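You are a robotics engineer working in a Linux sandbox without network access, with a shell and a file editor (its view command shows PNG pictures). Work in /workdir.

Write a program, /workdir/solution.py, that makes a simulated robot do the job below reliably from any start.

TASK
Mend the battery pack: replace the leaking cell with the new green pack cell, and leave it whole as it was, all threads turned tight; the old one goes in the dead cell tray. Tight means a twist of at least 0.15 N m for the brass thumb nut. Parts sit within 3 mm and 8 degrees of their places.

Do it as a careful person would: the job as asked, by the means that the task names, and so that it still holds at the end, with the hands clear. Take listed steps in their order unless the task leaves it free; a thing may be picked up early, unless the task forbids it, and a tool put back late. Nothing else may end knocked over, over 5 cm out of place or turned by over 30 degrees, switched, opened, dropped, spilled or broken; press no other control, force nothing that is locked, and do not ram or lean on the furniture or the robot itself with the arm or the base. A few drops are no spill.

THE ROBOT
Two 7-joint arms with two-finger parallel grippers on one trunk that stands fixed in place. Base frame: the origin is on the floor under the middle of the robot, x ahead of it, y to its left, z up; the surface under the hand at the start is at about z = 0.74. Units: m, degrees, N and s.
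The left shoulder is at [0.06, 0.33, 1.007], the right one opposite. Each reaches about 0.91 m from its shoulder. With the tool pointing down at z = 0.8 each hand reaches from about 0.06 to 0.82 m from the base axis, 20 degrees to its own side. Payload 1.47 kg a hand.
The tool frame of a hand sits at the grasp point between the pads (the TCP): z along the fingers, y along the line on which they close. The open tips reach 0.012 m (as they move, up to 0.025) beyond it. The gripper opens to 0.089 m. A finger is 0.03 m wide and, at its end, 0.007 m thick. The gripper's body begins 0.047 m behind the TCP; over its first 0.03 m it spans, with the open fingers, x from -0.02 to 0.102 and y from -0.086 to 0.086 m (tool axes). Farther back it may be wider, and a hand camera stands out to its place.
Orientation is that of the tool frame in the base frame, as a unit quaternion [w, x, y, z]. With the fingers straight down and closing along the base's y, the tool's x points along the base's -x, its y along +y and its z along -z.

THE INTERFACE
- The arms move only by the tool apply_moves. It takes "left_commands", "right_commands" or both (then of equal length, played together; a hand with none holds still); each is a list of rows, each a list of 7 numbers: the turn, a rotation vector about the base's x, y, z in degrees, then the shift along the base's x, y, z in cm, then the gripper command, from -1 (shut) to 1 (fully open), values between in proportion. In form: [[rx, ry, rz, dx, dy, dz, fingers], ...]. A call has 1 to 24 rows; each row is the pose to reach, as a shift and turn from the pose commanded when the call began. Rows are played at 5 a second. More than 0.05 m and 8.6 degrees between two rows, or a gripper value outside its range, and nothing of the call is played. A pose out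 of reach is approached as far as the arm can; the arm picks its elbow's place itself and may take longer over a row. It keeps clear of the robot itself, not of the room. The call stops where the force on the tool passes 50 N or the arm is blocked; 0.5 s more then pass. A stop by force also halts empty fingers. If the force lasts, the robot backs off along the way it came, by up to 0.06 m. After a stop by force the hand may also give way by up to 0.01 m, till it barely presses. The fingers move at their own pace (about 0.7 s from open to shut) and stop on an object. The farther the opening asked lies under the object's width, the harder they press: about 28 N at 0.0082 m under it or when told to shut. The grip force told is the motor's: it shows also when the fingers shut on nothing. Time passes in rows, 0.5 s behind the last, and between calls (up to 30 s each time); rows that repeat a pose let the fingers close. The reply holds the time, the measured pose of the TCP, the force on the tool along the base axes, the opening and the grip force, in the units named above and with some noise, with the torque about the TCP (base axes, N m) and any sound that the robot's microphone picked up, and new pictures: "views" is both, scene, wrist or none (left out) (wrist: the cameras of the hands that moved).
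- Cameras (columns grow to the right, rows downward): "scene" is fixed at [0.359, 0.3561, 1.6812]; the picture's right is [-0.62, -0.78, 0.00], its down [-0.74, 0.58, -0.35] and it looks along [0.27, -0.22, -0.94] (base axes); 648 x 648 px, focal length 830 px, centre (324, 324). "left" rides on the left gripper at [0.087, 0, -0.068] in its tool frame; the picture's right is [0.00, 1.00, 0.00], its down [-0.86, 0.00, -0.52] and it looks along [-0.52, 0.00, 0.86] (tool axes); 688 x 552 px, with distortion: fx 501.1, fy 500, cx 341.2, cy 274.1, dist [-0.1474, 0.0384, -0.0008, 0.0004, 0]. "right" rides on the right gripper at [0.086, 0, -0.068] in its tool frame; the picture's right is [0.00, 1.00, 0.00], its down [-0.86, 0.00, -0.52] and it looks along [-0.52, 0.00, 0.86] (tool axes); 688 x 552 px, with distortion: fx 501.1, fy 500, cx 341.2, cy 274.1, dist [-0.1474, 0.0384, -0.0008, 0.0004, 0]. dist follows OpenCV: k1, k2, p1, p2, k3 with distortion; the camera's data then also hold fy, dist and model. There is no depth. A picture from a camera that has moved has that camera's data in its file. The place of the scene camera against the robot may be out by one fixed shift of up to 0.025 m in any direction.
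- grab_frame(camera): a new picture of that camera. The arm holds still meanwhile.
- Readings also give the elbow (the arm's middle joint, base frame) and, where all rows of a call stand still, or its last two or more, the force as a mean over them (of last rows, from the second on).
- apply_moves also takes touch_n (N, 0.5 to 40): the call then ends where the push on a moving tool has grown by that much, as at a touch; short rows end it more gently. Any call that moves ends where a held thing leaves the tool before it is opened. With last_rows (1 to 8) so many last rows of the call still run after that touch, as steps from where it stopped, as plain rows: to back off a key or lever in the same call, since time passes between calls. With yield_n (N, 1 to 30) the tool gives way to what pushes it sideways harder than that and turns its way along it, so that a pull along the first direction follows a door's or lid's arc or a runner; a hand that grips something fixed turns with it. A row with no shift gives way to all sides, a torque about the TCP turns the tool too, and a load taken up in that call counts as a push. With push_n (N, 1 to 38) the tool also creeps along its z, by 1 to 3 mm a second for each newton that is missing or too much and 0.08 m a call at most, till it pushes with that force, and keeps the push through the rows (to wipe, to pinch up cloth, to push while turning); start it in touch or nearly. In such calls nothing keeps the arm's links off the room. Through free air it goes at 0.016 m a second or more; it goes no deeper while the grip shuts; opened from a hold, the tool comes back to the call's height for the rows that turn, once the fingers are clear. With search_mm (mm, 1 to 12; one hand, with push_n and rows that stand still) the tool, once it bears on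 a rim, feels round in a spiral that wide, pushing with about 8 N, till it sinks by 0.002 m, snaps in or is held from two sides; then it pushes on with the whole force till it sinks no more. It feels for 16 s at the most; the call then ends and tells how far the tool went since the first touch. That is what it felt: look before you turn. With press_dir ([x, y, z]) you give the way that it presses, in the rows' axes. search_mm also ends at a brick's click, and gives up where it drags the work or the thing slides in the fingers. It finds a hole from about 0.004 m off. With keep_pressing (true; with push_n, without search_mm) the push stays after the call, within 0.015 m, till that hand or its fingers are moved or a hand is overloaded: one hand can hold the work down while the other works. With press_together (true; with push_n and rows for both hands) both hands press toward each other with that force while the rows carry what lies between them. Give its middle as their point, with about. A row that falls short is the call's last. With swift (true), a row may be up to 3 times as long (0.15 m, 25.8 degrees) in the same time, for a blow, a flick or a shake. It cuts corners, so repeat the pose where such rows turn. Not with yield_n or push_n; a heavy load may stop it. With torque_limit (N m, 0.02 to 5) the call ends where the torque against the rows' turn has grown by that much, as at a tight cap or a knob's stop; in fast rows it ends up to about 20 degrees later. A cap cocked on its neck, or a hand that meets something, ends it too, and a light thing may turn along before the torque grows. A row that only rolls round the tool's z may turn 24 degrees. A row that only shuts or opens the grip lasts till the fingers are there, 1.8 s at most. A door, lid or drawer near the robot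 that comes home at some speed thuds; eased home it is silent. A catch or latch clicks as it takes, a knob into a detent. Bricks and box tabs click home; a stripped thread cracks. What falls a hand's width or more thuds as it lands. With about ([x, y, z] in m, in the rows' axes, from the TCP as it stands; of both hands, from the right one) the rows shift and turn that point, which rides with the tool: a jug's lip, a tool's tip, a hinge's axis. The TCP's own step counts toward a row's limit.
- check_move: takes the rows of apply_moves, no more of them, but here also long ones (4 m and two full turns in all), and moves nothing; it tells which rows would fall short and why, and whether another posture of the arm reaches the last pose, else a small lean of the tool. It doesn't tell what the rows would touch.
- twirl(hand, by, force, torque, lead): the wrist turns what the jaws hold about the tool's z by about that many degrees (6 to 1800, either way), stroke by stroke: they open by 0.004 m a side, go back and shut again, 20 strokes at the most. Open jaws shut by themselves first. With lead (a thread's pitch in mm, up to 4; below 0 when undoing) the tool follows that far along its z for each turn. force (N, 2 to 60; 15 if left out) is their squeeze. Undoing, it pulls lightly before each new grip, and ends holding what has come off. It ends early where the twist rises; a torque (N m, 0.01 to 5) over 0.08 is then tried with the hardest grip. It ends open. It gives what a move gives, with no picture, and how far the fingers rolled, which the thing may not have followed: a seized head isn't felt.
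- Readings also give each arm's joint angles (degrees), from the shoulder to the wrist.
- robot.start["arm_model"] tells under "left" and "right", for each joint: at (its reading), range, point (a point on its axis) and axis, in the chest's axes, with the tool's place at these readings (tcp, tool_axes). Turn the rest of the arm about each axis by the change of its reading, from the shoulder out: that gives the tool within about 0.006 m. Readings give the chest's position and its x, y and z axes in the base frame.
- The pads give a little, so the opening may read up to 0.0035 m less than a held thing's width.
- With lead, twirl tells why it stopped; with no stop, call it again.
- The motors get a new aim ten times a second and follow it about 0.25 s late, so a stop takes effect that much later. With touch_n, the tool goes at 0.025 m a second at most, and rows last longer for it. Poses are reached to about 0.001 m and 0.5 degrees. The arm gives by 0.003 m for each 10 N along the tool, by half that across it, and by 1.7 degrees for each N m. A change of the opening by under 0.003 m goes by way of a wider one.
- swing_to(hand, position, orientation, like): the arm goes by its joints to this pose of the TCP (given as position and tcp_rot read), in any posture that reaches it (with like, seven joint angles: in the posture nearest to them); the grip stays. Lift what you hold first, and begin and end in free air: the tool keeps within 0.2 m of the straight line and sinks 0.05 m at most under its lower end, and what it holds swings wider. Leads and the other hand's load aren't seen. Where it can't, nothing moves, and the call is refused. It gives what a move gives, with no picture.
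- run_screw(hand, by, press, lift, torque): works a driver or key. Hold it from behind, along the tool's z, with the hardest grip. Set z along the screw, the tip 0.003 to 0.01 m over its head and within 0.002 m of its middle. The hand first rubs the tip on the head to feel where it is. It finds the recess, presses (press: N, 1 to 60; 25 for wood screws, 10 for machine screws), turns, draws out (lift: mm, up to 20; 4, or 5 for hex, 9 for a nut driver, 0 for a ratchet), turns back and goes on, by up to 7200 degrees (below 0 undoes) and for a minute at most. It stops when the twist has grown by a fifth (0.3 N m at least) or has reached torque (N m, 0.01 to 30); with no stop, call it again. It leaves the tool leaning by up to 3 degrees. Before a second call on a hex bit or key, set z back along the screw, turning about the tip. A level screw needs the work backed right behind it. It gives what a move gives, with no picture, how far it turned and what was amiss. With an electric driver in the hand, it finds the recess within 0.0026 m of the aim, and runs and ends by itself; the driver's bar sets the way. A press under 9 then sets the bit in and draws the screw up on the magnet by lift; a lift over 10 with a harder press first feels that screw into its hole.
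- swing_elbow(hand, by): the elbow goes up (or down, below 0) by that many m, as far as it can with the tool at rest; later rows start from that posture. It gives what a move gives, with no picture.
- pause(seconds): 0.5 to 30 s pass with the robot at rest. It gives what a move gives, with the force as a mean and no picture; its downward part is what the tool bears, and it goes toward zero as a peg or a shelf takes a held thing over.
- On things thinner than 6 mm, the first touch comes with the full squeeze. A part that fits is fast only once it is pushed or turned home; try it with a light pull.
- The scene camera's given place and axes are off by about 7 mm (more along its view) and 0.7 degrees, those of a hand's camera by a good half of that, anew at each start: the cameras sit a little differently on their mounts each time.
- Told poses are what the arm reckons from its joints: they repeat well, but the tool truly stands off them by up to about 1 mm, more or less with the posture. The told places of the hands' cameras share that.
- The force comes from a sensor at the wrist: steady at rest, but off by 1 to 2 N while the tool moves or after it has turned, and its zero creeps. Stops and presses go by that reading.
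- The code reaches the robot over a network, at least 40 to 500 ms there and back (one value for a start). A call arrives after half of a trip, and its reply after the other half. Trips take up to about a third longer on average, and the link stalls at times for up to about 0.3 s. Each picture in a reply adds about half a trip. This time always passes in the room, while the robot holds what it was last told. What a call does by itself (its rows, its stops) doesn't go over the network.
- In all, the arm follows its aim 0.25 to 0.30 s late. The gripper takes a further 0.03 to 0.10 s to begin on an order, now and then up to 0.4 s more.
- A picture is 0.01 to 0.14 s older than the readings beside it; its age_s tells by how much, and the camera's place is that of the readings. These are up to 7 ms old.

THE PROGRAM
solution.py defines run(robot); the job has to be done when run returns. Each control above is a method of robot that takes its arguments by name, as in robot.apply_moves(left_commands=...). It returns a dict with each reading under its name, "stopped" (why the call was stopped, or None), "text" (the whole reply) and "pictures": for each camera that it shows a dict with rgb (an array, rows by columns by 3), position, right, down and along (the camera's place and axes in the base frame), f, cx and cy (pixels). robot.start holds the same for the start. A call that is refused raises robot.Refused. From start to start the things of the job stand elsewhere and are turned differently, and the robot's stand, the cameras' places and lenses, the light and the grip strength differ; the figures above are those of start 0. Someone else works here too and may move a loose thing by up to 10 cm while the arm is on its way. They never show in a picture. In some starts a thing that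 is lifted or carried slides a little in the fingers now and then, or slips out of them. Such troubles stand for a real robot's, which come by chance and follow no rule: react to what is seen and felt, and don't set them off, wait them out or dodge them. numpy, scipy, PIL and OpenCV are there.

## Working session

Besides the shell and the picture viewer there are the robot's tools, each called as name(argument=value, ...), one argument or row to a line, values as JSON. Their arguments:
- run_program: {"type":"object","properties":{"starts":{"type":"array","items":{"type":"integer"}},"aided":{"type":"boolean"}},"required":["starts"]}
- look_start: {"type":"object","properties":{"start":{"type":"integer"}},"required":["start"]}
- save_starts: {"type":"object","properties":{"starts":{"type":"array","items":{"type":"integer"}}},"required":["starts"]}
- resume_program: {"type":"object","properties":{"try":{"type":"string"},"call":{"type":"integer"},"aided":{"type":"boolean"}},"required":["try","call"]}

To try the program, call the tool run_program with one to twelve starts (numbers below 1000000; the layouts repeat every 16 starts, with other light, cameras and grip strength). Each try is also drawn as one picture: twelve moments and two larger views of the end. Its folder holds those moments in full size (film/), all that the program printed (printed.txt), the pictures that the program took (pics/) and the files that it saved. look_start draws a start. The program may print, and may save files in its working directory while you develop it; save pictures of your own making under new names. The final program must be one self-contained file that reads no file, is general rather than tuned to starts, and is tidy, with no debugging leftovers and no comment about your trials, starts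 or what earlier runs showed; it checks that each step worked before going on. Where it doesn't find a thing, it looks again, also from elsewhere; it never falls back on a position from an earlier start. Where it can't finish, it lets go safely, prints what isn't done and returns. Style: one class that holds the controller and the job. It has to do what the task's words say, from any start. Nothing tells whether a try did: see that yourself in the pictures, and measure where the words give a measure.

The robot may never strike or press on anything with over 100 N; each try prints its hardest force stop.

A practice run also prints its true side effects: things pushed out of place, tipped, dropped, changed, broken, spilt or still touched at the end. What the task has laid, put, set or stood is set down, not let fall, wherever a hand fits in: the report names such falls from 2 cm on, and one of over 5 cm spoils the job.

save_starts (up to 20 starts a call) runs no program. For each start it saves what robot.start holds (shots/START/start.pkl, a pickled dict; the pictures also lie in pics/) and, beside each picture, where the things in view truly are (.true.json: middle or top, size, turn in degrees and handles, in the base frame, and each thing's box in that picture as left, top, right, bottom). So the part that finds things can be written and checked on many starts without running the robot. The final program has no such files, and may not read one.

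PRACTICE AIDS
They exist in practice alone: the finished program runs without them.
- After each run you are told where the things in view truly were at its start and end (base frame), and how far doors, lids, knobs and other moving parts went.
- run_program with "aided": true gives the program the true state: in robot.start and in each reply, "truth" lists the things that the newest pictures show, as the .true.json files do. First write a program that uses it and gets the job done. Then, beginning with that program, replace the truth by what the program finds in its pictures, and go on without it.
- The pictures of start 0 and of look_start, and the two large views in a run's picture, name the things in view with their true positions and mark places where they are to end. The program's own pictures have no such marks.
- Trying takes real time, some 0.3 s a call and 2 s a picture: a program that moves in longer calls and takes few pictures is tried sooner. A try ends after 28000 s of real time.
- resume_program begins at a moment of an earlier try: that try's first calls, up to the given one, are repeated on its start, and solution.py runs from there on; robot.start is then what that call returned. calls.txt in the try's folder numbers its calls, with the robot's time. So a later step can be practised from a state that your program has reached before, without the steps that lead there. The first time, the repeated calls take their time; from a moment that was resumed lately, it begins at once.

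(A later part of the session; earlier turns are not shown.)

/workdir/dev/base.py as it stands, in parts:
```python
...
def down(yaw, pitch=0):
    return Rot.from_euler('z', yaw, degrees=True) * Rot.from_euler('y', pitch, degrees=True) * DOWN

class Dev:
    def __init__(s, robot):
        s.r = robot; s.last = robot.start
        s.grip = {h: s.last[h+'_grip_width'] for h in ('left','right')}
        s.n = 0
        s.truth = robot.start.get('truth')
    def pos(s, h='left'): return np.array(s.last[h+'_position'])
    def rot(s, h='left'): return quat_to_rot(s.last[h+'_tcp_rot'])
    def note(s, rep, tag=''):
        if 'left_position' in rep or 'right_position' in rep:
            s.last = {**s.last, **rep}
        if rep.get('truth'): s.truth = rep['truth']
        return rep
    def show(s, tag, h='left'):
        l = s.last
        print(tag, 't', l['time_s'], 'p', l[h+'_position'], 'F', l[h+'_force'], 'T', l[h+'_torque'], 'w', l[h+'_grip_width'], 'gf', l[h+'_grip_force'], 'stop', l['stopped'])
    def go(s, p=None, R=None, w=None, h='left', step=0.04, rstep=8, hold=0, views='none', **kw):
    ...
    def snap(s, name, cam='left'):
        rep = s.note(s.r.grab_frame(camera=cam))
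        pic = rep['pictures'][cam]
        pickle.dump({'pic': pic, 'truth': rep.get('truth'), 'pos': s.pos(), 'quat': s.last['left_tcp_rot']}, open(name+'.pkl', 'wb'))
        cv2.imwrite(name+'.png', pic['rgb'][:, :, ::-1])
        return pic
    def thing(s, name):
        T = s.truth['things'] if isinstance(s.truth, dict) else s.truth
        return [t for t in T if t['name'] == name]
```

run_program(
  starts=[0],
  aided=true,
)

```text
start 0: the program ran to its end; ended at 10 s after 11 calls; force stops 0; side effects: none; picture: runs/002_start0/film.png
truly, at the start (base frame, m): battery pack base middle [0.539, 0.198, 0.776], turned -110.0 degrees; battery pack cover middle [0.539, 0.198, 0.789], turned -110.0 degrees; green pack cell middle [0.57, 0.024, 0.749], turned -68.0 degrees; brass thumb nut middle [0.56, 0.258, 0.809], turned -110.0 degrees; brass thumb nut middle [0.517, 0.138, 0.809], turned -110.0 degrees; dead cell tray top [0.656, 0.395, 0.744], turned 90.0 degrees; battery box switch middle [0.686, -0.119, 0.827], turned to -12.0 degrees (shut -12.0, open 12.0); yellow rig plug middle [0.569, -0.094, 0.745], turned 90.0 degrees; yellow banana lead middle [0.458, -0.12, 0.742]; yellow rig plug middle [0.569, -0.146, 0.745], turned 90.0 degrees; battery box middle [0.716, -0.12, 0.782], turned -90.0 degrees; black rig plug middle [0.577, -0.204, 0.745], turned 90.0 degrees; black banana lead middle [0.466, -0.23, 0.742]; black rig plug middle [0.577, -0.256, 0.745], turned 90.0 degrees; ammeter middle [0.716, -0.252, 0.802], turned -90.0 degrees; spare cell holder middle [0.666, 0.27, 0.749], turned -90.0 degrees
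truly, at the end (base frame, m): battery pack base middle [0.539, 0.198, 0.776], turned -110.0 degrees; battery pack cover middle [0.539, 0.198, 0.789], turned -110.0 degrees; green pack cell middle [0.57, 0.024, 0.749], turned -68.0 degrees; brass thumb nut middle [0.56, 0.258, 0.809], turned -110.0 degrees; brass thumb nut middle [0.517, 0.138, 0.809], turned -110.0 degrees; dead cell tray top [0.656, 0.395, 0.744], turned 90.0 degrees; spare cell holder middle [0.666, 0.27, 0.749], turned -90.0 degrees; battery box switch middle [0.686, -0.119, 0.827], turned to -12.0 degrees (shut -12.0, open 12.0); yellow rig plug middle [0.569, -0.094, 0.745], turned 90.0 degrees; dead cell tray middle [0.656, 0.395, 0.752], turned -90.0 degrees; yellow banana lead middle [0.458, -0.12, 0.742]; yellow rig plug middle [0.569, -0.146, 0.745], turned 90.0 degrees; battery pack leaflet middle [0.871, 0.185, 0.873], turned -81.0 degrees; battery box middle [0.716, -0.12, 0.782], turned -90.0 degrees; black rig plug middle [0.577, -0.204, 0.745], turned 90.0 degrees; black banana lead middle [0.466, -0.23, 0.742]
truly, parts that move: battery box switch turns from -12 (shut) to 12 (open) degrees: -12 at the start, -12 to -12 on the way, -12 at the end
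5], 'yaw': -90.0, 'tilt': 0, 'foot_top_z': [0.74, 0.825]}, {'name': 'black rig plug', 'centre': [0.577, -0.204, 0.745], 'size': [0.011, 0.011, 0.054], 'yaw': 90.0, 'tilt': 90, 'foot_top_z': [0.74, 0.751]}, {'name': 'black banana lead', 'centre': [0.466, -0.23, 0.742], 'corners': [[0.404, -0.21, 0.742], [0.403, -0.252, 0.742], [0.552, -0.256, 0.745], [0.552, -0.204, 0.745]], 'top_z': 0.745}, {'name': 'black rig plug', 'centre': [0.577, -0.256, 0.745], 'size': [0.011, 0.011, 0.054], 'yaw': 90.0, 'tilt': 90, 'foot_top_z': [0.74, 0.751]}, {'name': 'ammeter', 'centre': [0.716, -0.252, 0.802], 'size': [0.1, 0.11, 0.125], 'yaw': -90.0, 'tilt': 0, 'foot_top_z': [0.74, 0.865]}, {'name': 'spare cell holder', 'centre': [0.666, 0.27, 0.749], 'size': [0.09, 0.05, 0.019], 'yaw': -90.0, 'tilt': 0, 'foot_top_z': [0.74, 0.759]}]
time_s: 1.9
left_position: [0.5497, 0.3493, 1.0496]
left_tcp_rot: [0.215, 0.0, 0.977, -0.001]
left_force: [0.0, -0.3, 0.3]
left_torque: [0.07, 0.01, -0.01]
left_grip_width: 0.0888
left_grip_force: 0.1
left_joint angles: [-42.0, -19.4, 35.6, 127.9, 19.6, 44.5, 163.2]
left_elbow: [0.0379, 0.2692, 1.2981]
right_position: [0.5058, 0.0039, 0.9986]
right_tcp_rot: [0.0, 0.0, 1.0, 0.0]
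right_force: [0.1, -0.1, -0.2]
right_torque: [0.02, 0.0, 0.0]
right_grip_width: 0.0888
right_grip_force: 0.0
right_joint angles: [20.3, 16.8, 19.5, 91.5, -5.8, 72.7, -139.3]
right_elbow: [0.1778, -0.2681, 1.273]
left joints allow a turn about the tool's z of: [360.0, -40.0]
chest position: [-0.0002, -0.0, 1.0071]
chest axes: [[1.0, -0.0001, -0.0001], [0.0001, 1.0, 0.0], [0.0001, 0.0, 1.0]]
dict_keys(['stopped', 'text', 'time_s', 'left_position', 'left_tcp_rot', 'left_force', 'left_torque', 'left_grip_width', 'left_grip_force', 'left_joint angles', 'left_elbow', 'right_position', 'right_tcp_rot', 'right_force', 'right_torque', 'right_grip_width', 'right_grip_force', 'right_joint angles', 'right_elbow', "left joints allow a turn about the tool's z of", 'chest position', 'chest axes', 'truth', 'pictures'])
s t 4.0 p [0.7209, 0.3803, 0.9809] F [-0.3, -0.2, 0.9] T [0.06, 0.01, 0.0] w 0.0888 gf 0.1 stop None
s t 6.2 p [0.7195, 0.2517, 0.9787] F [-0.2, 0.0, 0.2] T [0.03, -0.02, -0.02] w 0.0888 gf 0.1 stop None
s t 7.9 p [0.7196, 0.1187, 0.9803] F [-0.1, -0.2, -0.1] T [0.03, -0.02, -0.01] w 0.0888 gf 0.1 stop None
p t 9.6 p [0.5601, 0.1997, 0.9301] F [-0.3, -0.2, 0.1] T [0.02, -0.07, -0.01] w 0.0888 gf 0.0 stop None
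taken dict_keys(['stopped', 'text', 'taken', 'truth', 'pictures'])
```

```bash
cd /workdir; ls -R runs | head -60; head -c 700 runs/002_start0/printed.txt; cat runs/002_start0/calls.txt | cut -c1-200; cd runs/002_start0; python3 -c "
from PIL import Image
import glob
W=Image.new('RGB',(688*2,552*2))
for i,n in enumerate(['a1','a2','a3','a5']):
    f=glob.glob('**/'+n+'.png',recursive=True)[0]
    im=Image.open(f)
    W.paste(im.rotate(180),((i%2)*688,(i//2)*552))
W.save('/workdir/tmp/v.png')
"
```

```text
runs:
002_start0

runs/002_start0:
a0.pkl
a0.png
a1.pkl
a1.png
a2.pkl
a2.png
a3.pkl
a3.png
a5.pkl
a5.png
calls.txt
film
film.png
pics
printed.txt
solution.py

runs/002_start0/film:
00_0s.png
01_0s.png
02_6s.png
03_6s.png
04_6s.png
05_6s.png
06_10s.png
07_10s.png
08_10s.png
09_10s.png
10_10s.png
11_10s.png

runs/002_start0/pics:
000_left.json
000_left.png
000_right.json
000_right.png
000_scene.json
000_scene.png
002_left.json
002_left.png
004_left.json
004_left.png
007_left.json
007_left.png
009_left.json
009_left.png
011_left.json
011_left.png
012_scene.json
012_scene.png
/workdir/runs/002_start0 ['Refused', '__class__', '__delattr__', '__dict__', '__dir__', '__doc__', '__eq__', '__firstlineno__', '__format__', '__ge__', '__getattr__', '__getattribute__', '__getstate__', '__gt__', '__hash__', '__init__', '__init_subclass__', '__le__', '__lt__', '__module__', '__ne__', '__new__', '__reduce__', '__reduce_ex__', '__repr__', '__setattr__', '__sizeof__', '__static_attributes__', '__str__', '__subclasshook__', '__weakref__', '_answer', '_n', 'start']
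[{'name': 'battery pack base', 'centre': [0.539, 0.198, 0.776], 'size': [0.154, 0.128, 0.072], 'yaw': -110.0, 'tilt': 0, 'foot_top_z': [0.74, 0.812]}, {'name': 'battery pack cover', 'centre': [0.539, 0.198, 0.789], 'si1 1.9 s apply_moves
2 2.0 s grab_frame
3 4.0 s apply_moves
4 4.0 s grab_frame
5 6.2 s apply_moves
6 6.3 s grab_frame
7 7.9 s apply_moves
8 8.0 s grab_frame
9 9.6 s apply_moves
10 9.7 s grab_frame
11 9.8 s grab_frame
```

View /workdir/tmp/v.png

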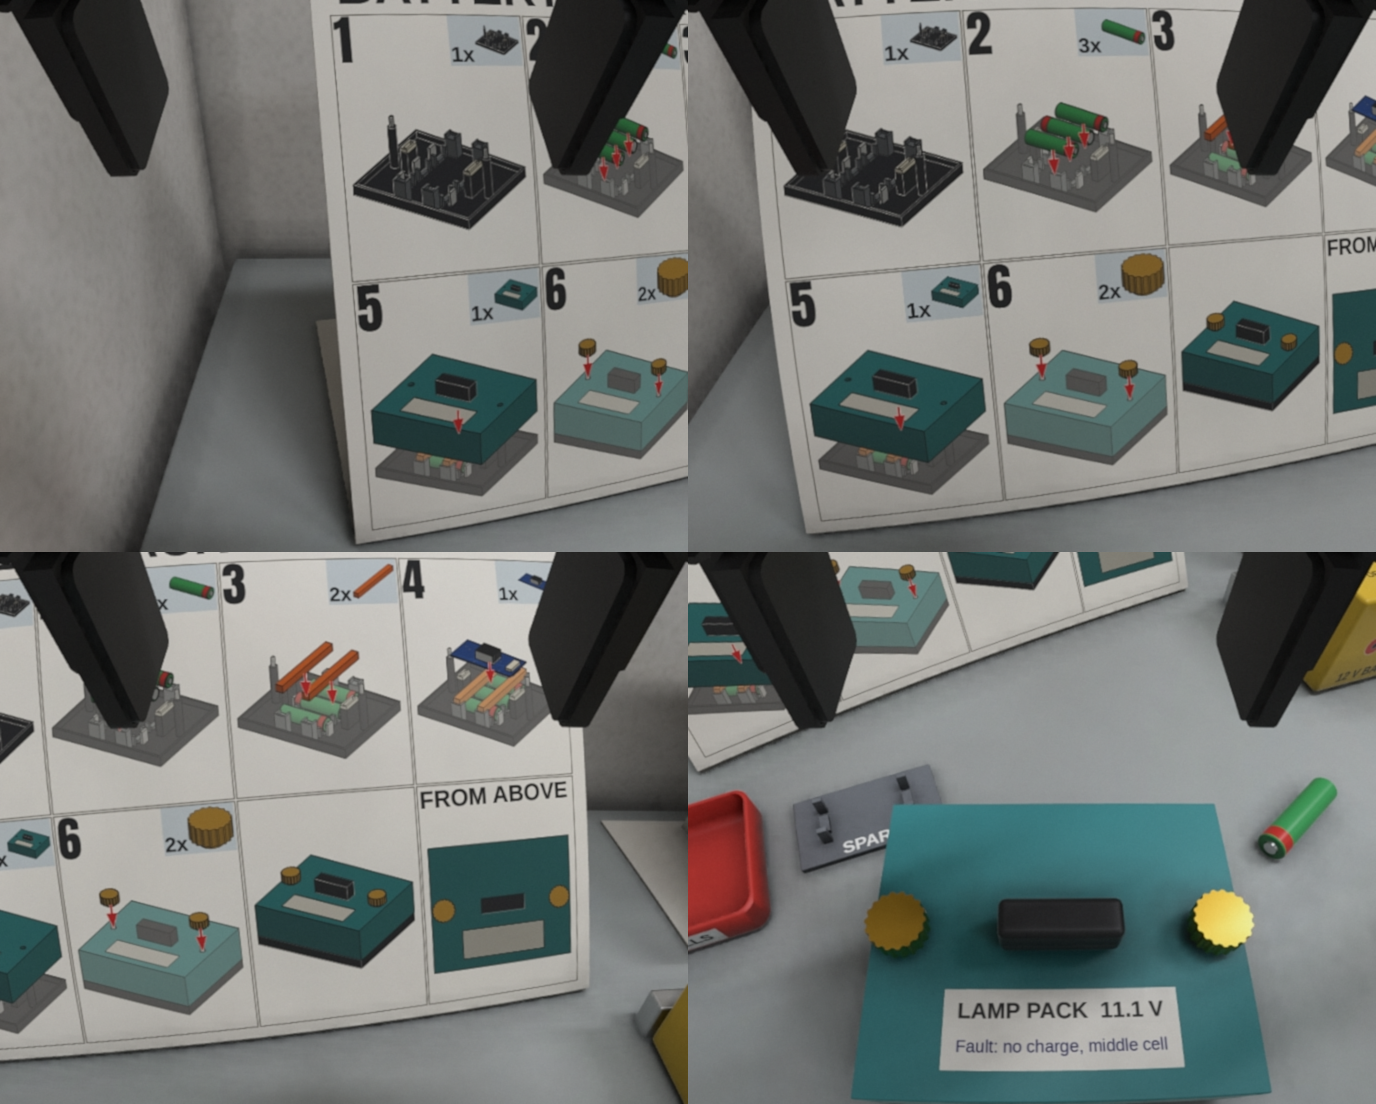

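```bash
cd /workdir; cat dev/base.py > solution.py; cat >> solution.py <<'EOF'

def run(robot):
    d = Dev(robot)
    d.go([0.42, 0.33, 0.9], down(0))
    for w in [0.0888, 0.06, 0.04, 0.03, 0.02, 0.01, 0.0]:
        d.go([0.42, 0.33, 0.772], down(0), w=w, hold=4)
        rep = d.go([0.42,0.33,0.745], step=0.0015, touch_n=3)
        d.show(f'touch {w}')
    print(rep['text'])
    d.go([0.42, 0.33, 0.78], w=0.04)
    d.go([0.42, 0.33, 0.9])
    nut = np.array([0.56,0.258,0.809])
    d.go(nut+[0,0,0.07], down(0))
    d.go(nut+[0,0,0.019], down(0), hold=2)
    d.snap('n0')
    rep = d.note(robot.twirl(hand='left', by=-360, force=30, torque=1.0, lead=-1.0))
    print(rep['text']); print([k for k in rep if k not in robot.start])
    print(d.thing('brass thumb nut'))
    d.snap('n1')
    print(d.thing('brass thumb nut'))
EOF
```

```text
(no output)
```

run_program(
  starts=[0],
  aided=true,
)

```text
start 0: the program ran to its end; ended at 68 s after 22 calls; force stops 0; side effects: none; picture: runs/003_start0/film.png
truly, at the start (base frame, m): battery pack base middle [0.539, 0.198, 0.776], turned -110.0 degrees; battery pack cover middle [0.539, 0.198, 0.789], turned -110.0 degrees; green pack cell middle [0.57, 0.024, 0.749], turned -68.0 degrees; brass thumb nut middle [0.56, 0.258, 0.809], turned -110.0 degrees; brass thumb nut middle [0.517, 0.138, 0.809], turned -110.0 degrees; dead cell tray top [0.656, 0.395, 0.744], turned 90.0 degrees; battery box switch middle [0.686, -0.119, 0.827], turned to -12.0 degrees (shut -12.0, open 12.0); yellow rig plug middle [0.569, -0.094, 0.745], turned 90.0 degrees; yellow banana lead middle [0.458, -0.12, 0.742]; yellow rig plug middle [0.569, -0.146, 0.745], turned 90.0 degrees; battery box middle [0.716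, -0.12, 0.782], turned -90.0 degrees; black rig plug middle [0.577, -0.204, 0.745], turned 90.0 degrees; black banana lead middle [0.466, -0.23, 0.742]; black rig plug middle [0.577, -0.256, 0.745], turned 90.0 degrees; ammeter middle [0.716, -0.252, 0.802], turned -90.0 degrees; spare cell holder middle [0.666, 0.27, 0.749], turned -90.0 degrees
truly, at the end (base frame, m): battery pack base middle [0.538, 0.198, 0.776], turned -109.0 degrees; battery pack cover middle [0.538, 0.198, 0.789], turned -109.0 degrees; green pack cell middle [0.57, 0.024, 0.749], turned -68.0 degrees; brass thumb nut middle [0.558, 0.259, 0.81], turned -109.0 degrees; brass thumb nut middle [0.518, 0.137, 0.809], turned -108.0 degrees; dead cell tray top [0.656, 0.395, 0.744], turned 90.0 degrees; spare cell holder middle [0.666, 0.27, 0.749], turned -90.0 degrees; dead cell tray middle [0.656, 0.395, 0.752], turned -90.0 degrees; battery box switch middle [0.686, -0.119, 0.827], turned to -12.0 degrees (shut -12.0, open 12.0); yellow rig plug middle [0.569, -0.094, 0.745], turned 90.0 degrees; yellow banana lead middle [0.458, -0.12, 0.742]; yellow rig plug middle [0.569, -0.146, 0.745], turned 90.0 degrees; battery pack leaflet middle [0.871, 0.185, 0.873], turned -81.0 degrees; battery box middle [0.716, -0.12, 0.782], turned -90.0 degrees; black rig plug middle [0.577, -0.204, 0.745], turned 90.0 degrees; black banana lead middle [0.466, -0.23, 0.742]
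truly, parts that move: battery box switch turns from -12 (shut) to 12 (open) degrees: -12 at the start, -12 to -12 on the way, -12 at the end
hanged by as much as was asked; the commanded pose now lies on the row's line, as far along as the tool got
time_s: 30.0
left_position: [0.4196, 0.3301, 0.7642]
left_tcp_rot: [0.001, 0.001, 1.0, -0.005]
left_force: [0.2, 0.1, -0.4]
left_torque: [-0.01, 0.05, 0.01]
left_grip_width: 0.0
left_grip_force: 22.3
left_joint angles: [-106.0, -16.3, 111.0, 150.1, 35.2, 28.3, 153.8]
left_elbow: [0.135, 0.2468, 1.283]
right_position: [0.5057, 0.004, 0.9987]
right_tcp_rot: [0.0, 0.0, 1.0, 0.0]
right_force: [-0.6, 0.3, 0.1]
right_torque: [-0.04, -0.09, 0.0]
right_grip_width: 0.0888
right_grip_force: 0.2
right_joint angles: [20.3, 16.8, 19.5, 91.4, -5.8, 72.8, -139.3]
right_elbow: [0.1778, -0.2681, 1.273]
left joints allow a turn about the tool's z of: [350.0, -40.0]
chest position: [-0.0003, -0.0, 1.0071]
chest axes: [[1.0, 0.0, 0.0], [0.0, 1.0, 0.0], [0.0, 0.0, 1.0]]
stopped in row 7 (left hand): the force on the tool changed by as much as was asked; the commanded pose now lies on the row's line, as far along as the tool got
time_s: 68.3
left_position: [0.5567, 0.2591, 0.828]
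left_tcp_rot: [0.002, 0.002, 1.0, -0.001]
left_force: [0.5, 0.6, 0.0]
left_mean force: [0.53, 0.57, -0.05]
left_torque: [-0.08, 0.07, 0.0]
left_grip_width: 0.0356
left_grip_force: 0.1
left_joint angles: [-104.4, -56.7, 98.9, 115.3, 62.1, 69.3, 147.9]
left_elbow: [0.172, 0.102, 1.161]
right_position: [0.5056, 0.004, 0.9988]
right_tcp_rot: [0.0, 0.0, 1.0, 0.0]
right_force: [-0.3, 0.3, -0.1]
right_mean force: [-0.3, 0.39, -0.06]
right_torque: [-0.05, -0.05, -0.01]
right_grip_width: 0.0888
right_grip_force: 0.1
right_joint angles: [20.2, 16.8, 19.5, 91.4, -5.8, 72.8, -139.3]
right_elbow: [0.1778, -0.2681, 1.273]
chest position: [-0.0003, -0.0, 1.0071]
chest axes: [[1.0, 0.0, 0.0], [0.0, 1.0, 0.0], [0.0, 0.0, 1.0]]
fingers rolled: -360.0
strokes: 3
['left_mean force', 'right_mean force', 'fingers rolled', 'strokes']
[{'name': 'brass thumb nut', 'centre': [0.558, 0.259, 0.81], 'size': [0.024, 0.024, 0.015], 'yaw': -109.0, 'tilt': 0, 'foot_top_z': [0.803, 0.818]}, {'name': 'brass thumb nut', 'centre': [0.518, 0.137, 0.809], 'size': [0.024, 0.024, 0.015], 'yaw': -108.0, 'tilt': 0, 'foot_top_z': [0.802, 0.817]}]
[{'name': 'brass thumb nut', 'centre': [0.558, 0.259, 0.81], 'size': [0.024, 0.024, 0.015], 'yaw': -109.0, 'tilt': 0, 'foot_top_z': [0.803, 0.818]}, {'name': 'brass thumb nut', 'centre': [0.518, 0.137, 0.809], 'size': [0.024, 0.024, 0.015], 'yaw': -108.0, 'tilt': 0, 'foot_top_z': [0.802, 0.817]}]
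```

```bash
cd /workdir; grep '^touch' runs/003_start0/printed.txt; cat > dev/mont.py <<'EOF'
import sys, glob
from PIL import Image, ImageDraw
# usage: mont.py cols scale files...
cols=int(sys.argv[1]); sc=float(sys.argv[2]); fs=sys.argv[3:]
ims=[Image.open(f).convert('RGB') for f in fs]
w=int(max(i.width for i in ims)*sc); h=int(max(i.height for i in ims)*sc)
W=Image.new('RGB',(w*cols,h*((len(ims)+cols-1)//cols)))
for k,(f,im) in enumerate(zip(fs,ims)):
    im=im.resize((int(im.width*sc),int(im.height*sc)),Image.LANCZOS)
    ImageDraw.Draw(im).text((3,3),'/'.join(f.split('/')[-3:])[-40:],fill=(255,255,0))
    W.paste(im,((k%cols)*w,(k//cols)*h))
W.save('/workdir/tmp/v.png')
EOF
python3 dev/mont.py 2 1 runs/003_start0/n0.png runs/003_start0/n1.png
```

```text
touch 0.0888 t 8.1 p [0.42, 0.33, 0.752] F [-0.1, -0.2, 1.1] T [0.02, 0.04, 0.02] w 0.0888 gf 0.1 stop stopped in row 15 (left hand): the force on the tool changed by as much as was asked; the commanded pose now lies on the row's line, as far along as the tool got
touch 0.06 t 12.2 p [0.4197, 0.3301, 0.7609] F [0.2, 0.0, -0.2] T [0.0, 0.04, 0.0] w 0.06 gf 0.0 stop stopped in row 10 (left hand): the force on the tool changed by as much as was asked; the commanded pose now lies on the row's line, as far along as the tool got
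touch 0.04 t 15.7 p [0.4201, 0.3298, 0.7639] F [0.5, -0.2, 0.3] T [0.06, 0.05, 0.01] w 0.04 gf 0.5 stop stopped in row 7 (left hand): the force on the tool changed by as much as was asked; the commanded pose now lies on the row's line, as far along as the tool got
touch 0.03 t 19.3 p [0.4206, 0.3303, 0.7647] F [0.5, 0.0, 0.7] T [0.0, 0.05, 0.01] w 0.03 gf 0.1 stop stopped in row 7 (left hand): the force on the tool changed by as much as was asked; the commanded pose now lies on the row's line, as far along as the tool got
touch 0.02 t 22.9 p [0.4198, 0.3296, 0.7649] F [-0.1, 0.2, 0.1] T [-0.03, -0.05, -0.01] w 0.02 gf 0.0 stop stopped in row 7 (left hand): the force on the tool changed by as much as was asked; the commanded pose now lies on the row's line, as far along as the tool got
touch 0.01 t 26.4 p [0.4201, 0.3304, 0.7647] F [0.1, 0.2, 0.2] T [-0.01, -0.01, 0.0] w 0.01 gf 0.2 stop stopped in row 7 (left hand): the force on the tool changed by as much as was asked; the commanded pose now lies on the row's line, as far along as the tool got
touch 0.0 t 30.0 p [0.4196, 0.3301, 0.7642] F [0.2, 0.1, -0.4] T [-0.01, 0.05, 0.01] w 0.0 gf 22.3 stop stopped in row 7 (left hand): the force on the tool changed by as much as was asked; the commanded pose now lies on the row's line, as far along as the tool got
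```

View /workdir/tmp/v.png

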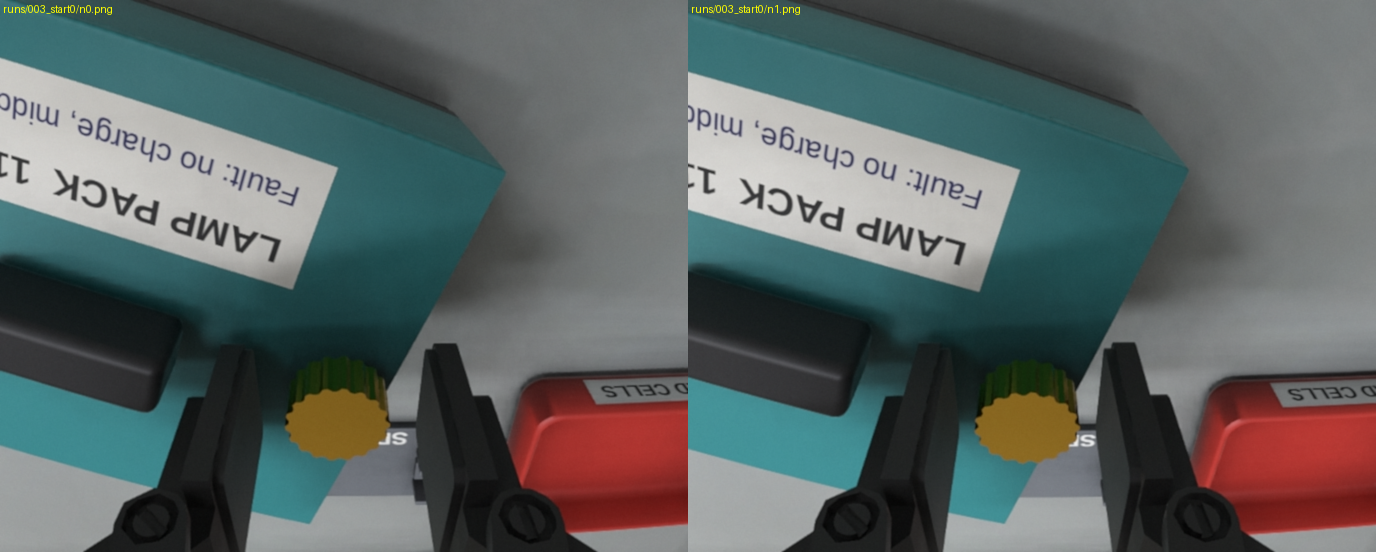

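```bash
cd /workdir; cat >> dev/base.py <<'EOF'
    def brief(s, rep, h='left'):
        skip = ('right_', 'chest', 'left_elbow', 'left_joint', 'left joints')
        print(' | '.join(l for l in rep['text'].split('\n') if not l.startswith(skip)))
    def tr(s, *names):
        for t in s.truth:
            if any(n in t['name'] for n in names):
                print('   ', t['name'], t.get('centre', t.get('top')), t.get('size'), t.get('yaw'), t.get('tilt'), t.get('foot_top_z'))
EOF
cat dev/base.py > solution.py; cat >> solution.py <<'EOF'

def run(robot):
    d = Dev(robot)
    for i in range(4):
        rep = d.note(robot.twirl(hand='left', by=-720, force=30, lead=-1.0))
        d.brief(rep)
        d.snap(f'n{i}')
        d.tr('nut','base')
        if rep['left_grip_width']<0.027: break
    d.go(d.pos()+[0,0,0.04], step=0.005)
    d.snap('up')
    d.tr('nut','base')
EOF
tail -3 runs/003_start0/calls.txt
```

```text
20 35.6 s grab_frame
21 68.3 s twirl
22 68.4 s grab_frame
```

resume_program(
  try="003_start0",
  call=22,
  aided=true,
)

```text
start 0: the program ran to its end; ended at 221 s after 8 calls; force stops 0; side effects: none; picture: runs/004_start0/film.png
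truly, at the start (base frame, m): battery pack base middle [0.539, 0.198, 0.776], turned -110.0 degrees; battery pack cover middle [0.539, 0.198, 0.789], turned -110.0 degrees; green pack cell middle [0.57, 0.024, 0.749], turned -68.0 degrees; brass thumb nut middle [0.56, 0.258, 0.809], turned -110.0 degrees; brass thumb nut middle [0.517, 0.138, 0.809], turned -110.0 degrees; dead cell tray top [0.656, 0.395, 0.744], turned 90.0 degrees; battery box switch middle [0.686, -0.119, 0.827], turned to -12.0 degrees (shut -12.0, open 12.0); yellow rig plug middle [0.569, -0.094, 0.745], turned 90.0 degrees; yellow banana lead middle [0.458, -0.12, 0.742]; yellow rig plug middle [0.569, -0.146, 0.745], turned 90.0 degrees; battery box middle [0.716, -0.12, 0.782], turned -90.0 degrees; black rig plug middle [0.577, -0.204, 0.745], turned 90.0 degrees; black banana lead middle [0.466, -0.23, 0.742]; black rig plug middle [0.577, -0.256, 0.745], turned 90.0 degrees; ammeter middle [0.716, -0.252, 0.802], turned -90.0 degrees; spare cell holder middle [0.666, 0.27, 0.749], turned -90.0 degrees
truly, at the end (base frame, m): battery pack base middle [0.536, 0.195, 0.776], turned -105.0 degrees; battery pack cover middle [0.536, 0.195, 0.789], turned -105.0 degrees; green pack cell middle [0.57, 0.024, 0.749], turned -68.0 degrees; brass thumb nut middle [0.553, 0.257, 0.814], turned -91.0 degrees; brass thumb nut middle [0.519, 0.133, 0.809], turned -105.0 degrees; dead cell tray top [0.656, 0.395, 0.744], turned 90.0 degrees; spare cell holder middle [0.666, 0.27, 0.749], turned -90.0 degrees; dead cell tray middle [0.656, 0.395, 0.752], turned -90.0 degrees; battery box switch middle [0.686, -0.119, 0.827], turned to -12.0 degrees (shut -12.0, open 12.0); yellow rig plug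 middle [0.569, -0.094, 0.745], turned 90.0 degrees; yellow banana lead middle [0.458, -0.12, 0.742]; yellow rig plug middle [0.569, -0.146, 0.745], turned 90.0 degrees; battery pack leaflet middle [0.871, 0.185, 0.873], turned -81.0 degrees; battery box middle [0.716, -0.12, 0.782], turned -90.0 degrees; black rig plug middle [0.577, -0.204, 0.745], turned 90.0 degrees; black banana lead middle [0.466, -0.23, 0.742]
truly, parts that move: battery box switch turns from -12 (shut) to 12 (open) degrees: -12 at the start, -12 to -12 on the way, -12 at the end
time_s: 127.9 | left_position: [0.5534, 0.2583, 0.8306] | left_tcp_rot: [0.004, -0.004, 1.0, 0.002] | left_force: [0.4, 0.3, 0.0] | left_mean force: [0.34, 0.37, -0.04] | left_torque: [-0.04, 0.06, 0.0] | left_grip_width: 0.0368 | left_grip_force: 0.1 | fingers rolled: -720.0 | strokes: 5
    battery pack base [0.537, 0.196, 0.776] [0.154, 0.128, 0.072] -107.0 0 [0.74, 0.812]
    brass thumb nut [0.556, 0.258, 0.812] [0.024, 0.024, 0.015] -106.0 0 [0.804, 0.819]
    brass thumb nut [0.519, 0.135, 0.809] [0.024, 0.024, 0.015] -107.0 0 [0.802, 0.817]
time_s: 187.6 | left_position: [0.5521, 0.2576, 0.8333] | left_tcp_rot: [0.003, -0.007, 1.0, 0.007] | left_force: [0.4, 0.3, 0.2] | left_mean force: [0.45, 0.43, 0.08] | left_torque: [-0.04, 0.07, -0.01] | left_grip_width: 0.0356 | left_grip_force: 0.1 | fingers rolled: -720.0 | strokes: 5
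    battery pack base [0.536, 0.196, 0.776] [0.154, 0.128, 0.072] -105.0 0 [0.74, 0.812]
    brass thumb nut [0.553, 0.257, 0.813] [0.024, 0.024, 0.015] -105.0 0 [0.806, 0.821]
    brass thumb nut [0.519, 0.134, 0.809] [0.024, 0.024, 0.015] -105.0 0 [0.802, 0.817]
time_s: 218.2 | left_position: [0.5519, 0.257, 0.8397] | left_tcp_rot: [0.0, -0.094, 0.996, 0.007] | left_force: [0.6, 0.0, -0.6] | left_torque: [-0.01, 0.11, 0.0] | left_grip_width: 0.0236 | left_grip_force: 28.0 | fingers rolled: -370.0 | strokes: 3 | stopped: it has come off its thread and is still held
    battery pack base [0.536, 0.195, 0.776] [0.154, 0.128, 0.072] -105.0 0 [0.74, 0.812]
    brass thumb nut [0.553, 0.257, 0.819] [0.024, 0.024, 0.015] -94.0 0 [0.812, 0.827]
    brass thumb nut [0.519, 0.133, 0.809] [0.024, 0.024, 0.015] -105.0 0 [0.802, 0.817]
    battery pack base [0.536, 0.195, 0.776] [0.154, 0.128, 0.072] -105.0 0 [0.74, 0.812]
    brass thumb nut [0.553, 0.257, 0.814] [0.024, 0.024, 0.015] -91.0 0 [0.807, 0.822]
    brass thumb nut [0.519, 0.133, 0.809] [0.024, 0.024, 0.015] -105.0 0 [0.802, 0.817]
```

```bash
cd /workdir; tail -9 runs/004_start0/calls.txt; python3 - <<'EOF'
s=open('dev/base.py').read()
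s=s.replace("s.grip = {h: s.last[h+'_grip_width'] for h in ('left','right')}","s.grip = {h: (s.last[h+'_grip_width'] if s.last[h+'_grip_force']<5 else 0) for h in ('left','right')}")
open('dev/base.py','w').write(s)
EOF
cat dev/base.py > solution.py; cat >> solution.py <<'EOF'

def run(robot):
    d = Dev(robot)
    d.go(d.pos()+[0,0,0.03], step=0.01)
    d.snap('up')
    d.tr('nut','base')
    d.go([0.50,0.40,0.86], down(0))
    d.go([0.50,0.40,0.775], down(0))
    d.go([0.50,0.40,0.76], step=0.0015, touch_n=2); d.show('set')
    d.go(w=0.04, hold=3)
    d.go([0.50,0.40,0.87])
    d.snap('nut_down'); d.tr('nut','base')
    nut = np.array([0.519,0.133,0.809])
    d.go(nut+[0,0,0.06], down(0))
    d.go(nut+[0,0,0.019], down(0), hold=2)
    for i in range(3):
        rep = d.note(robot.twirl(hand='left', by=-1800, force=15, lead=-1.0))
        d.brief(rep)
        d.snap(f'n{i}')
        d.tr('nut','base')
        if rep['left_grip_width']<0.027: break
    d.grip['left']=0
    d.go(d.pos()+[0,0,0.03], step=0.01)
    d.go([0.55,0.40,0.86], down(0))
    d.go([0.55,0.40,0.775], down(0))
    d.go([0.55,0.40,0.76], step=0.0015, touch_n=2); d.show('set')
    d.go(w=0.04, hold=3)
    d.go([0.55,0.40,0.87])
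    d.go([0.54,0.2,0.90], down(-15))
    d.snap('cover'); d.tr('nut','base','cover')
EOF
```

```text
22 68.4 s grab_frame
23 127.9 s twirl
24 127.9 s grab_frame
25 187.6 s twirl
26 187.7 s grab_frame
27 218.2 s twirl
28 218.2 s grab_frame
29 220.7 s apply_moves
30 220.8 s grab_frame
```

resume_program(
  try="004_start0",
  call=28,
  aided=true,
)

```text
start 0: the program ran to its end; ended at 246 s after 20 calls; force stops 0; side effects: none; picture: runs/005_start0/film.png
truly, at the start (base frame, m): battery pack base middle [0.539, 0.198, 0.776], turned -110.0 degrees; battery pack cover middle [0.539, 0.198, 0.789], turned -110.0 degrees; green pack cell middle [0.57, 0.024, 0.749], turned -68.0 degrees; brass thumb nut middle [0.56, 0.258, 0.809], turned -110.0 degrees; brass thumb nut middle [0.517, 0.138, 0.809], turned -110.0 degrees; dead cell tray top [0.656, 0.395, 0.744], turned 90.0 degrees; battery box switch middle [0.686, -0.119, 0.827], turned to -12.0 degrees (shut -12.0, open 12.0); yellow rig plug middle [0.569, -0.094, 0.745], turned 90.0 degrees; yellow banana lead middle [0.458, -0.12, 0.742]; yellow rig plug middle [0.569, -0.146, 0.745], turned 90.0 degrees; battery box middle [0.716, -0.12, 0.782], turned -90.0 degrees; black rig plug middle [0.577, -0.204, 0.745], turned 90.0 degrees; black banana lead middle [0.466, -0.23, 0.742]; black rig plug middle [0.577, -0.256, 0.745], turned 90.0 degrees; ammeter middle [0.716, -0.252, 0.802], turned -90.0 degrees; spare cell holder middle [0.666, 0.27, 0.749], turned -90.0 degrees
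truly, at the end (base frame, m): battery pack base middle [0.536, 0.195, 0.776], turned -105.0 degrees; battery pack cover middle [0.536, 0.195, 0.789], turned -105.0 degrees; green pack cell middle [0.57, 0.024, 0.749], turned -68.0 degrees; brass thumb nut middle [0.502, 0.399, 0.747], turned -105.0 degrees; brass thumb nut middle [0.519, 0.133, 0.809], turned -105.0 degrees; dead cell tray top [0.656, 0.395, 0.744], turned 90.0 degrees; spare cell holder middle [0.666, 0.27, 0.749], turned -90.0 degrees; dead cell tray middle [0.656, 0.395, 0.752], turned -90.0 degrees; battery box switch middle [0.686, -0.119, 0.827], turned to -12.0 degrees (shut -12.0, open 12.0); yellow rig plug middle [0.569, -0.094, 0.745], turned 90.0 degrees; yellow banana lead middle [0.458, -0.12, 0.742]; yellow rig plug middle [0.569, -0.146, 0.745], turned 90.0 degrees; battery box middle [0.716, -0.12, 0.782], turned -90.0 degrees; battery pack leaflet middle [0.871, 0.185, 0.873], turned -81.0 degrees; black rig plug middle [0.577, -0.204, 0.745], turned 90.0 degrees; black banana lead middle [0.466, -0.23, 0.742]
truly, parts that move: battery box switch turns from -12 (shut) to 12 (open) degrees: -12 at the start, -12 to -12 on the way, -12 at the end
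    battery pack base [0.536, 0.195, 0.776] [0.154, 0.128, 0.072] -105.0 0 [0.74, 0.812]
    brass thumb nut [0.553, 0.257, 0.849] [0.024, 0.024, 0.015] -94.0 0 [0.842, 0.857]
    brass thumb nut [0.519, 0.133, 0.809] [0.024, 0.024, 0.015] -105.0 0 [0.802, 0.817]
set t 224.2 p [0.5001, 0.3999, 0.7684] F [-0.2, 0.2, 0.0] T [-0.01, -0.04, 0.01] w 0.0236 gf 27.8 stop stopped in row 6 (left hand): the force on the tool changed by as much as was asked; the commanded pose now lies on the row's line, as far along as the tool got
    battery pack base [0.536, 0.195, 0.776] [0.154, 0.128, 0.072] -105.0 0 [0.74, 0.812]
    brass thumb nut [0.502, 0.399, 0.747] [0.024, 0.024, 0.015] -105.0 0 [0.74, 0.755]
    brass thumb nut [0.519, 0.133, 0.809] [0.024, 0.024, 0.015] -105.0 0 [0.802, 0.817]
time_s: 233.8 | left_position: [0.5193, 0.1401, 0.8488] | left_tcp_rot: [-0.001, 0.0, 1.0, -0.002] | left_force: [-0.3, 0.4, -0.1] | left_mean force: [-0.22, 0.33, 0.17] | left_torque: [-0.05, -0.06, 0.0] | left_grip_width: 0.0 | left_grip_force: 22.6 | fingers rolled: 0.0 | strokes: 0 | stopped: the jaws are shut, and hold nothing
    battery pack base [0.536, 0.195, 0.776] [0.154, 0.128, 0.072] -105.0 0 [0.74, 0.812]
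    brass thumb nut [0.519, 0.133, 0.809] [0.024, 0.024, 0.015] -105.0 0 [0.802, 0.817]
set t 241.3 p [0.5501, 0.4014, 0.7638] F [0.2, -0.2, 0.3] T [0.03, 0.0, 0.0] w 0.0 gf 23.2 stop stopped in row 11 (left hand): the force on the tool changed by as much as was asked; the commanded pose now lies on the row's line, as far along as the tool got
    battery pack base [0.536, 0.195, 0.776] [0.154, 0.128, 0.072] -105.0 0 [0.74, 0.812]
    battery pack cover [0.536, 0.195, 0.789] [0.154, 0.128, 0.066] -105.0 0 [0.756, 0.822]
    brass thumb nut [0.519, 0.133, 0.809] [0.024, 0.024, 0.015] -105.0 0 [0.802, 0.817]
```

```bash
cd /workdir; cat >> dev/base.py <<'EOF'
    def fine(s, p, R=None, tol=0.0003, h='left'):
        for i in range(3):
            s.go(p, R, hold=1, h=h)
            if np.linalg.norm(s.pos(h)-p) < tol: break
    def g(s, w): return float(np.clip(w/0.0888*2-1, -1, 1))
    def roll(s, deg, dz=0, w=None, pre=0, post=None, npost=0, per=23.5, **kw):
        if w is not None: s.grip['left'] = w
        g = s.g(s.grip['left'])
        n = int(np.ceil(abs(deg)/per))
        rows = [[0,0,0,0,0,0,g]]*pre+[[0,0,deg*k/n,0,0,dz*100*k/n,g] for k in range(1,n+1)]
        if post is not None:
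            s.grip['left'] = post
            rows += [rows[-1][:6]+[s.g(post)]]*npost
        return s.note(s.r.apply_moves(left_commands=[[float(v) for v in r] for r in rows], **kw))
    def yaw(s):
        x = s.rot().apply([-1,0,0]); return np.degrees(np.arctan2(x[1],x[0]))
EOF
cat dev/base.py > solution.py; cat >> solution.py <<'EOF'

def run(robot):
    d = Dev(robot)
    d.go(d.pos()+[0,0,0.03], step=0.01)
    d.go([0.35,-0.35,1.1], h='right'); d.show('park','right')
    d.go([0.50,0.40,0.86], down(0))
    d.go([0.50,0.40,0.775], down(0))
    d.go([0.50,0.40,0.76], step=0.0015, touch_n=2); d.show('set')
    d.go(w=0.04, hold=3)
    d.go([0.50,0.40,0.87])
    nut = np.array([0.519,0.133,0.809])
    d.go(nut+[0,0,0.06], down(0), w=0.034)
    d.fine(nut+[0,0,0.019], down(0))
    d.show('at'); print(d.last['left_joint angles'])
    d.go(w=0.0, hold=1); d.show('shut')
    d.go(w=0.034, hold=1); d.show('open')
    for i in range(7):
        rep = d.roll(-270); d.show('back'); print(d.yaw(), d.last['left_joint angles'])
        d.go(w=0.0); d.show('shut')
        rep = d.roll(270, dz=0.00075); d.show('undo'); print(d.yaw(), d.last['left_joint angles'])
        if i<6:
            d.go(w=0.034); d.show('open')
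        d.snap(f'n{i}'); d.tr('nut','base')
    d.go(d.pos()+[0,0,0.008], step=0.001, touch_n=3); d.show('lift')
    d.go(d.pos()+[0,0,0.03], step=0.01)
    d.go([0.55,0.40,0.86], down(0))
    d.go([0.55,0.40,0.775], down(0))
    d.go([0.55,0.40,0.76], step=0.0015, touch_n=2); d.show('set')
    d.go(w=0.04, hold=3)
    d.go([0.55,0.40,0.87])
    d.go([0.54,0.2,0.90], down(-15))
    d.snap('cover'); d.tr('nut','base','cover')
    b = d.thing('battery pack cover')[0]
    c = np.array(b['centre']); 
    d.go([c[0],c[1],0.87], down(b['yaw']))
    d.fine(np.array([c[0],c[1],0.8295]))
    d.snap('cover1')
    d.note(robot.pause(seconds=0.5)); print(d.last['left_mean force'])
    d.go(w=0, hold=1); d.show('grip')
    d.go([c[0],c[1],0.90], step=0.005); d.show('lift')
    d.note(robot.pause(seconds=0.5)); print(d.last['left_mean force'])
    d.snap('cover2'); d.tr('pack')
    d.go([0.39,0.30,0.90], down(-90))
    d.snap('sc','scene'); d.tr('pack', 'cell', 'bar', 'board')
EOF
```

```text
(no output)
```

resume_program(
  try="004_start0",
  call=28,
  aided=true,
)

```text
start 0: the program crashed; ended at 1322 s after 1038 calls; force stops 1, the hardest at 50 N; side effects: dead tray was pushed out of place; pack nut1 is still touched; picture: runs/006_start0/film.png
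truly, at the start (base frame, m): battery pack base middle [0.539, 0.198, 0.776], turned -110.0 degrees; battery pack cover middle [0.539, 0.198, 0.789], turned -110.0 degrees; green pack cell middle [0.57, 0.024, 0.749], turned -68.0 degrees; brass thumb nut middle [0.56, 0.258, 0.809], turned -110.0 degrees; brass thumb nut middle [0.517, 0.138, 0.809], turned -110.0 degrees; dead cell tray top [0.656, 0.395, 0.744], turned 90.0 degrees; battery box switch middle [0.686, -0.119, 0.827], turned to -12.0 degrees (shut -12.0, open 12.0); yellow rig plug middle [0.569, -0.094, 0.745], turned 90.0 degrees; yellow banana lead middle [0.458, -0.12, 0.742]; yellow rig plug middle [0.569, -0.146, 0.745], turned 90.0 degrees; battery box middle [0.716, -0.12, 0.782], turned -90.0 degrees; black rig plug middle [0.577, -0.204, 0.745], turned 90.0 degrees; black banana lead middle [0.466, -0.23, 0.742]; black rig plug middle [0.577, -0.256, 0.745], turned 90.0 degrees; ammeter middle [0.716, -0.252, 0.802], turned -90.0 degrees; spare cell holder middle [0.666, 0.27, 0.749], turned -90.0 degrees
truly, at the end (base frame, m): battery pack base middle [0.608, 0.378, 0.776], turned 158.0 degrees; battery pack cover middle [0.607, 0.378, 0.789], turned 159.0 degrees; green pack cell middle [0.57, 0.024, 0.749], turned -68.0 degrees; brass thumb nut middle [0.548, 0.401, 0.814], turned -7.0 degrees; dead cell tray top [0.748, 0.43, 0.744], turned 90.0 degrees; spare cell holder middle [0.698, 0.278, 0.749], turned -85.0 degrees; dead cell tray middle [0.748, 0.43, 0.752], turned -90.0 degrees; black banana lead middle [0.466, -0.23, 0.742]; battery pack leaflet middle [0.897, 0.18, 0.873], turned -87.0 degrees; red rig plug middle [0.573, -0.315, 0.745], turned 90.0 degrees; black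 rig plug middle [0.577, -0.256, 0.745], turned 90.0 degrees; yellow banana lead middle [0.458, -0.12, 0.742]; black rig plug middle [0.577, -0.204, 0.745], turned 90.0 degrees
truly, parts that move: battery box switch turns from -12 (shut) to 12 (open) degrees: -12 at the start, -12 to -12 on the way, -12 at the end
pt/tools/robot_link.py", line 74, in <module>
  File "solution.py", line 103, in run
    d.go([0.55,0.40,0.76], step=0.0015, touch_n=2); d.show('set')
    ~~~~^^^^^^^^^^^^^^^^^^^^^^^^^^^^^^^^^^^^^^^^^^
  File "solution.py", line 39, in go
    return s.go(p, R, None, h, step, rstep, hold, views, **kw)
           ~~~~^^^^^^^^^^^^^^^^^^^^^^^^^^^^^^^^^^^^^^^^^^^^^^^
  File "solution.py", line 39, in go
    return s.go(p, R, None, h, step, rstep, hold, views, **kw)
           ~~~~^^^^^^^^^^^^^^^^^^^^^^^^^^^^^^^^^^^^^^^^^^^^^^^
  File "solution.py", line 39, in go
    return s.go(p, R, None, h, step, rstep, hold, views, **kw)
           ~~~~^^^^^^^^^^^^^^^^^^^^^^^^^^^^^^^^^^^^^^^^^^^^^^^
  [Previous line repeated 984 more times]
  File "solution.py", line 38, in go
    s.go(p0+d*f, Rot.from_rotvec(rv*f, degrees=True)*R0, None, h, step, rstep, **kw)
    ~~~~^^^^^^^^^^^^^^^^^^^^^^^^^^^^^^^^^^^^^^^^^^^^^^^^^^^^^^^^^^^^^^^^^^^^^^^^^^^^
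  File "solution.py", line 43, in go
    return s.note(s.r.apply_moves(**{h+'_commands': rows}, views=views, **kw))
                  ~~~~~~~~~~~~~~~^^^^^^^^^^^^^^^^^^^^^^^^^^^^^^^^^^^^^^^^^^^^
    ~~~~~~~~~^^^^^^^^^^^^^^^^^^^^^^^^^^^^^^^^^^^^^^^^^^^^^^^^^^^^^^^^^^^^^^^^^^^^^^^^^^^^^^^^^^^^
    for chunk in iterable:
                 ^^^^^^^^
    yield from _iterencode_dict(o, _current_indent_level)
    yield from chunks
    yield from chunks
    yield from chunks
    yield buf + _floatstr(value)
                ~~~~~~~~~^^^^^^^
RecursionError: maximum recursion depth exceeded
```

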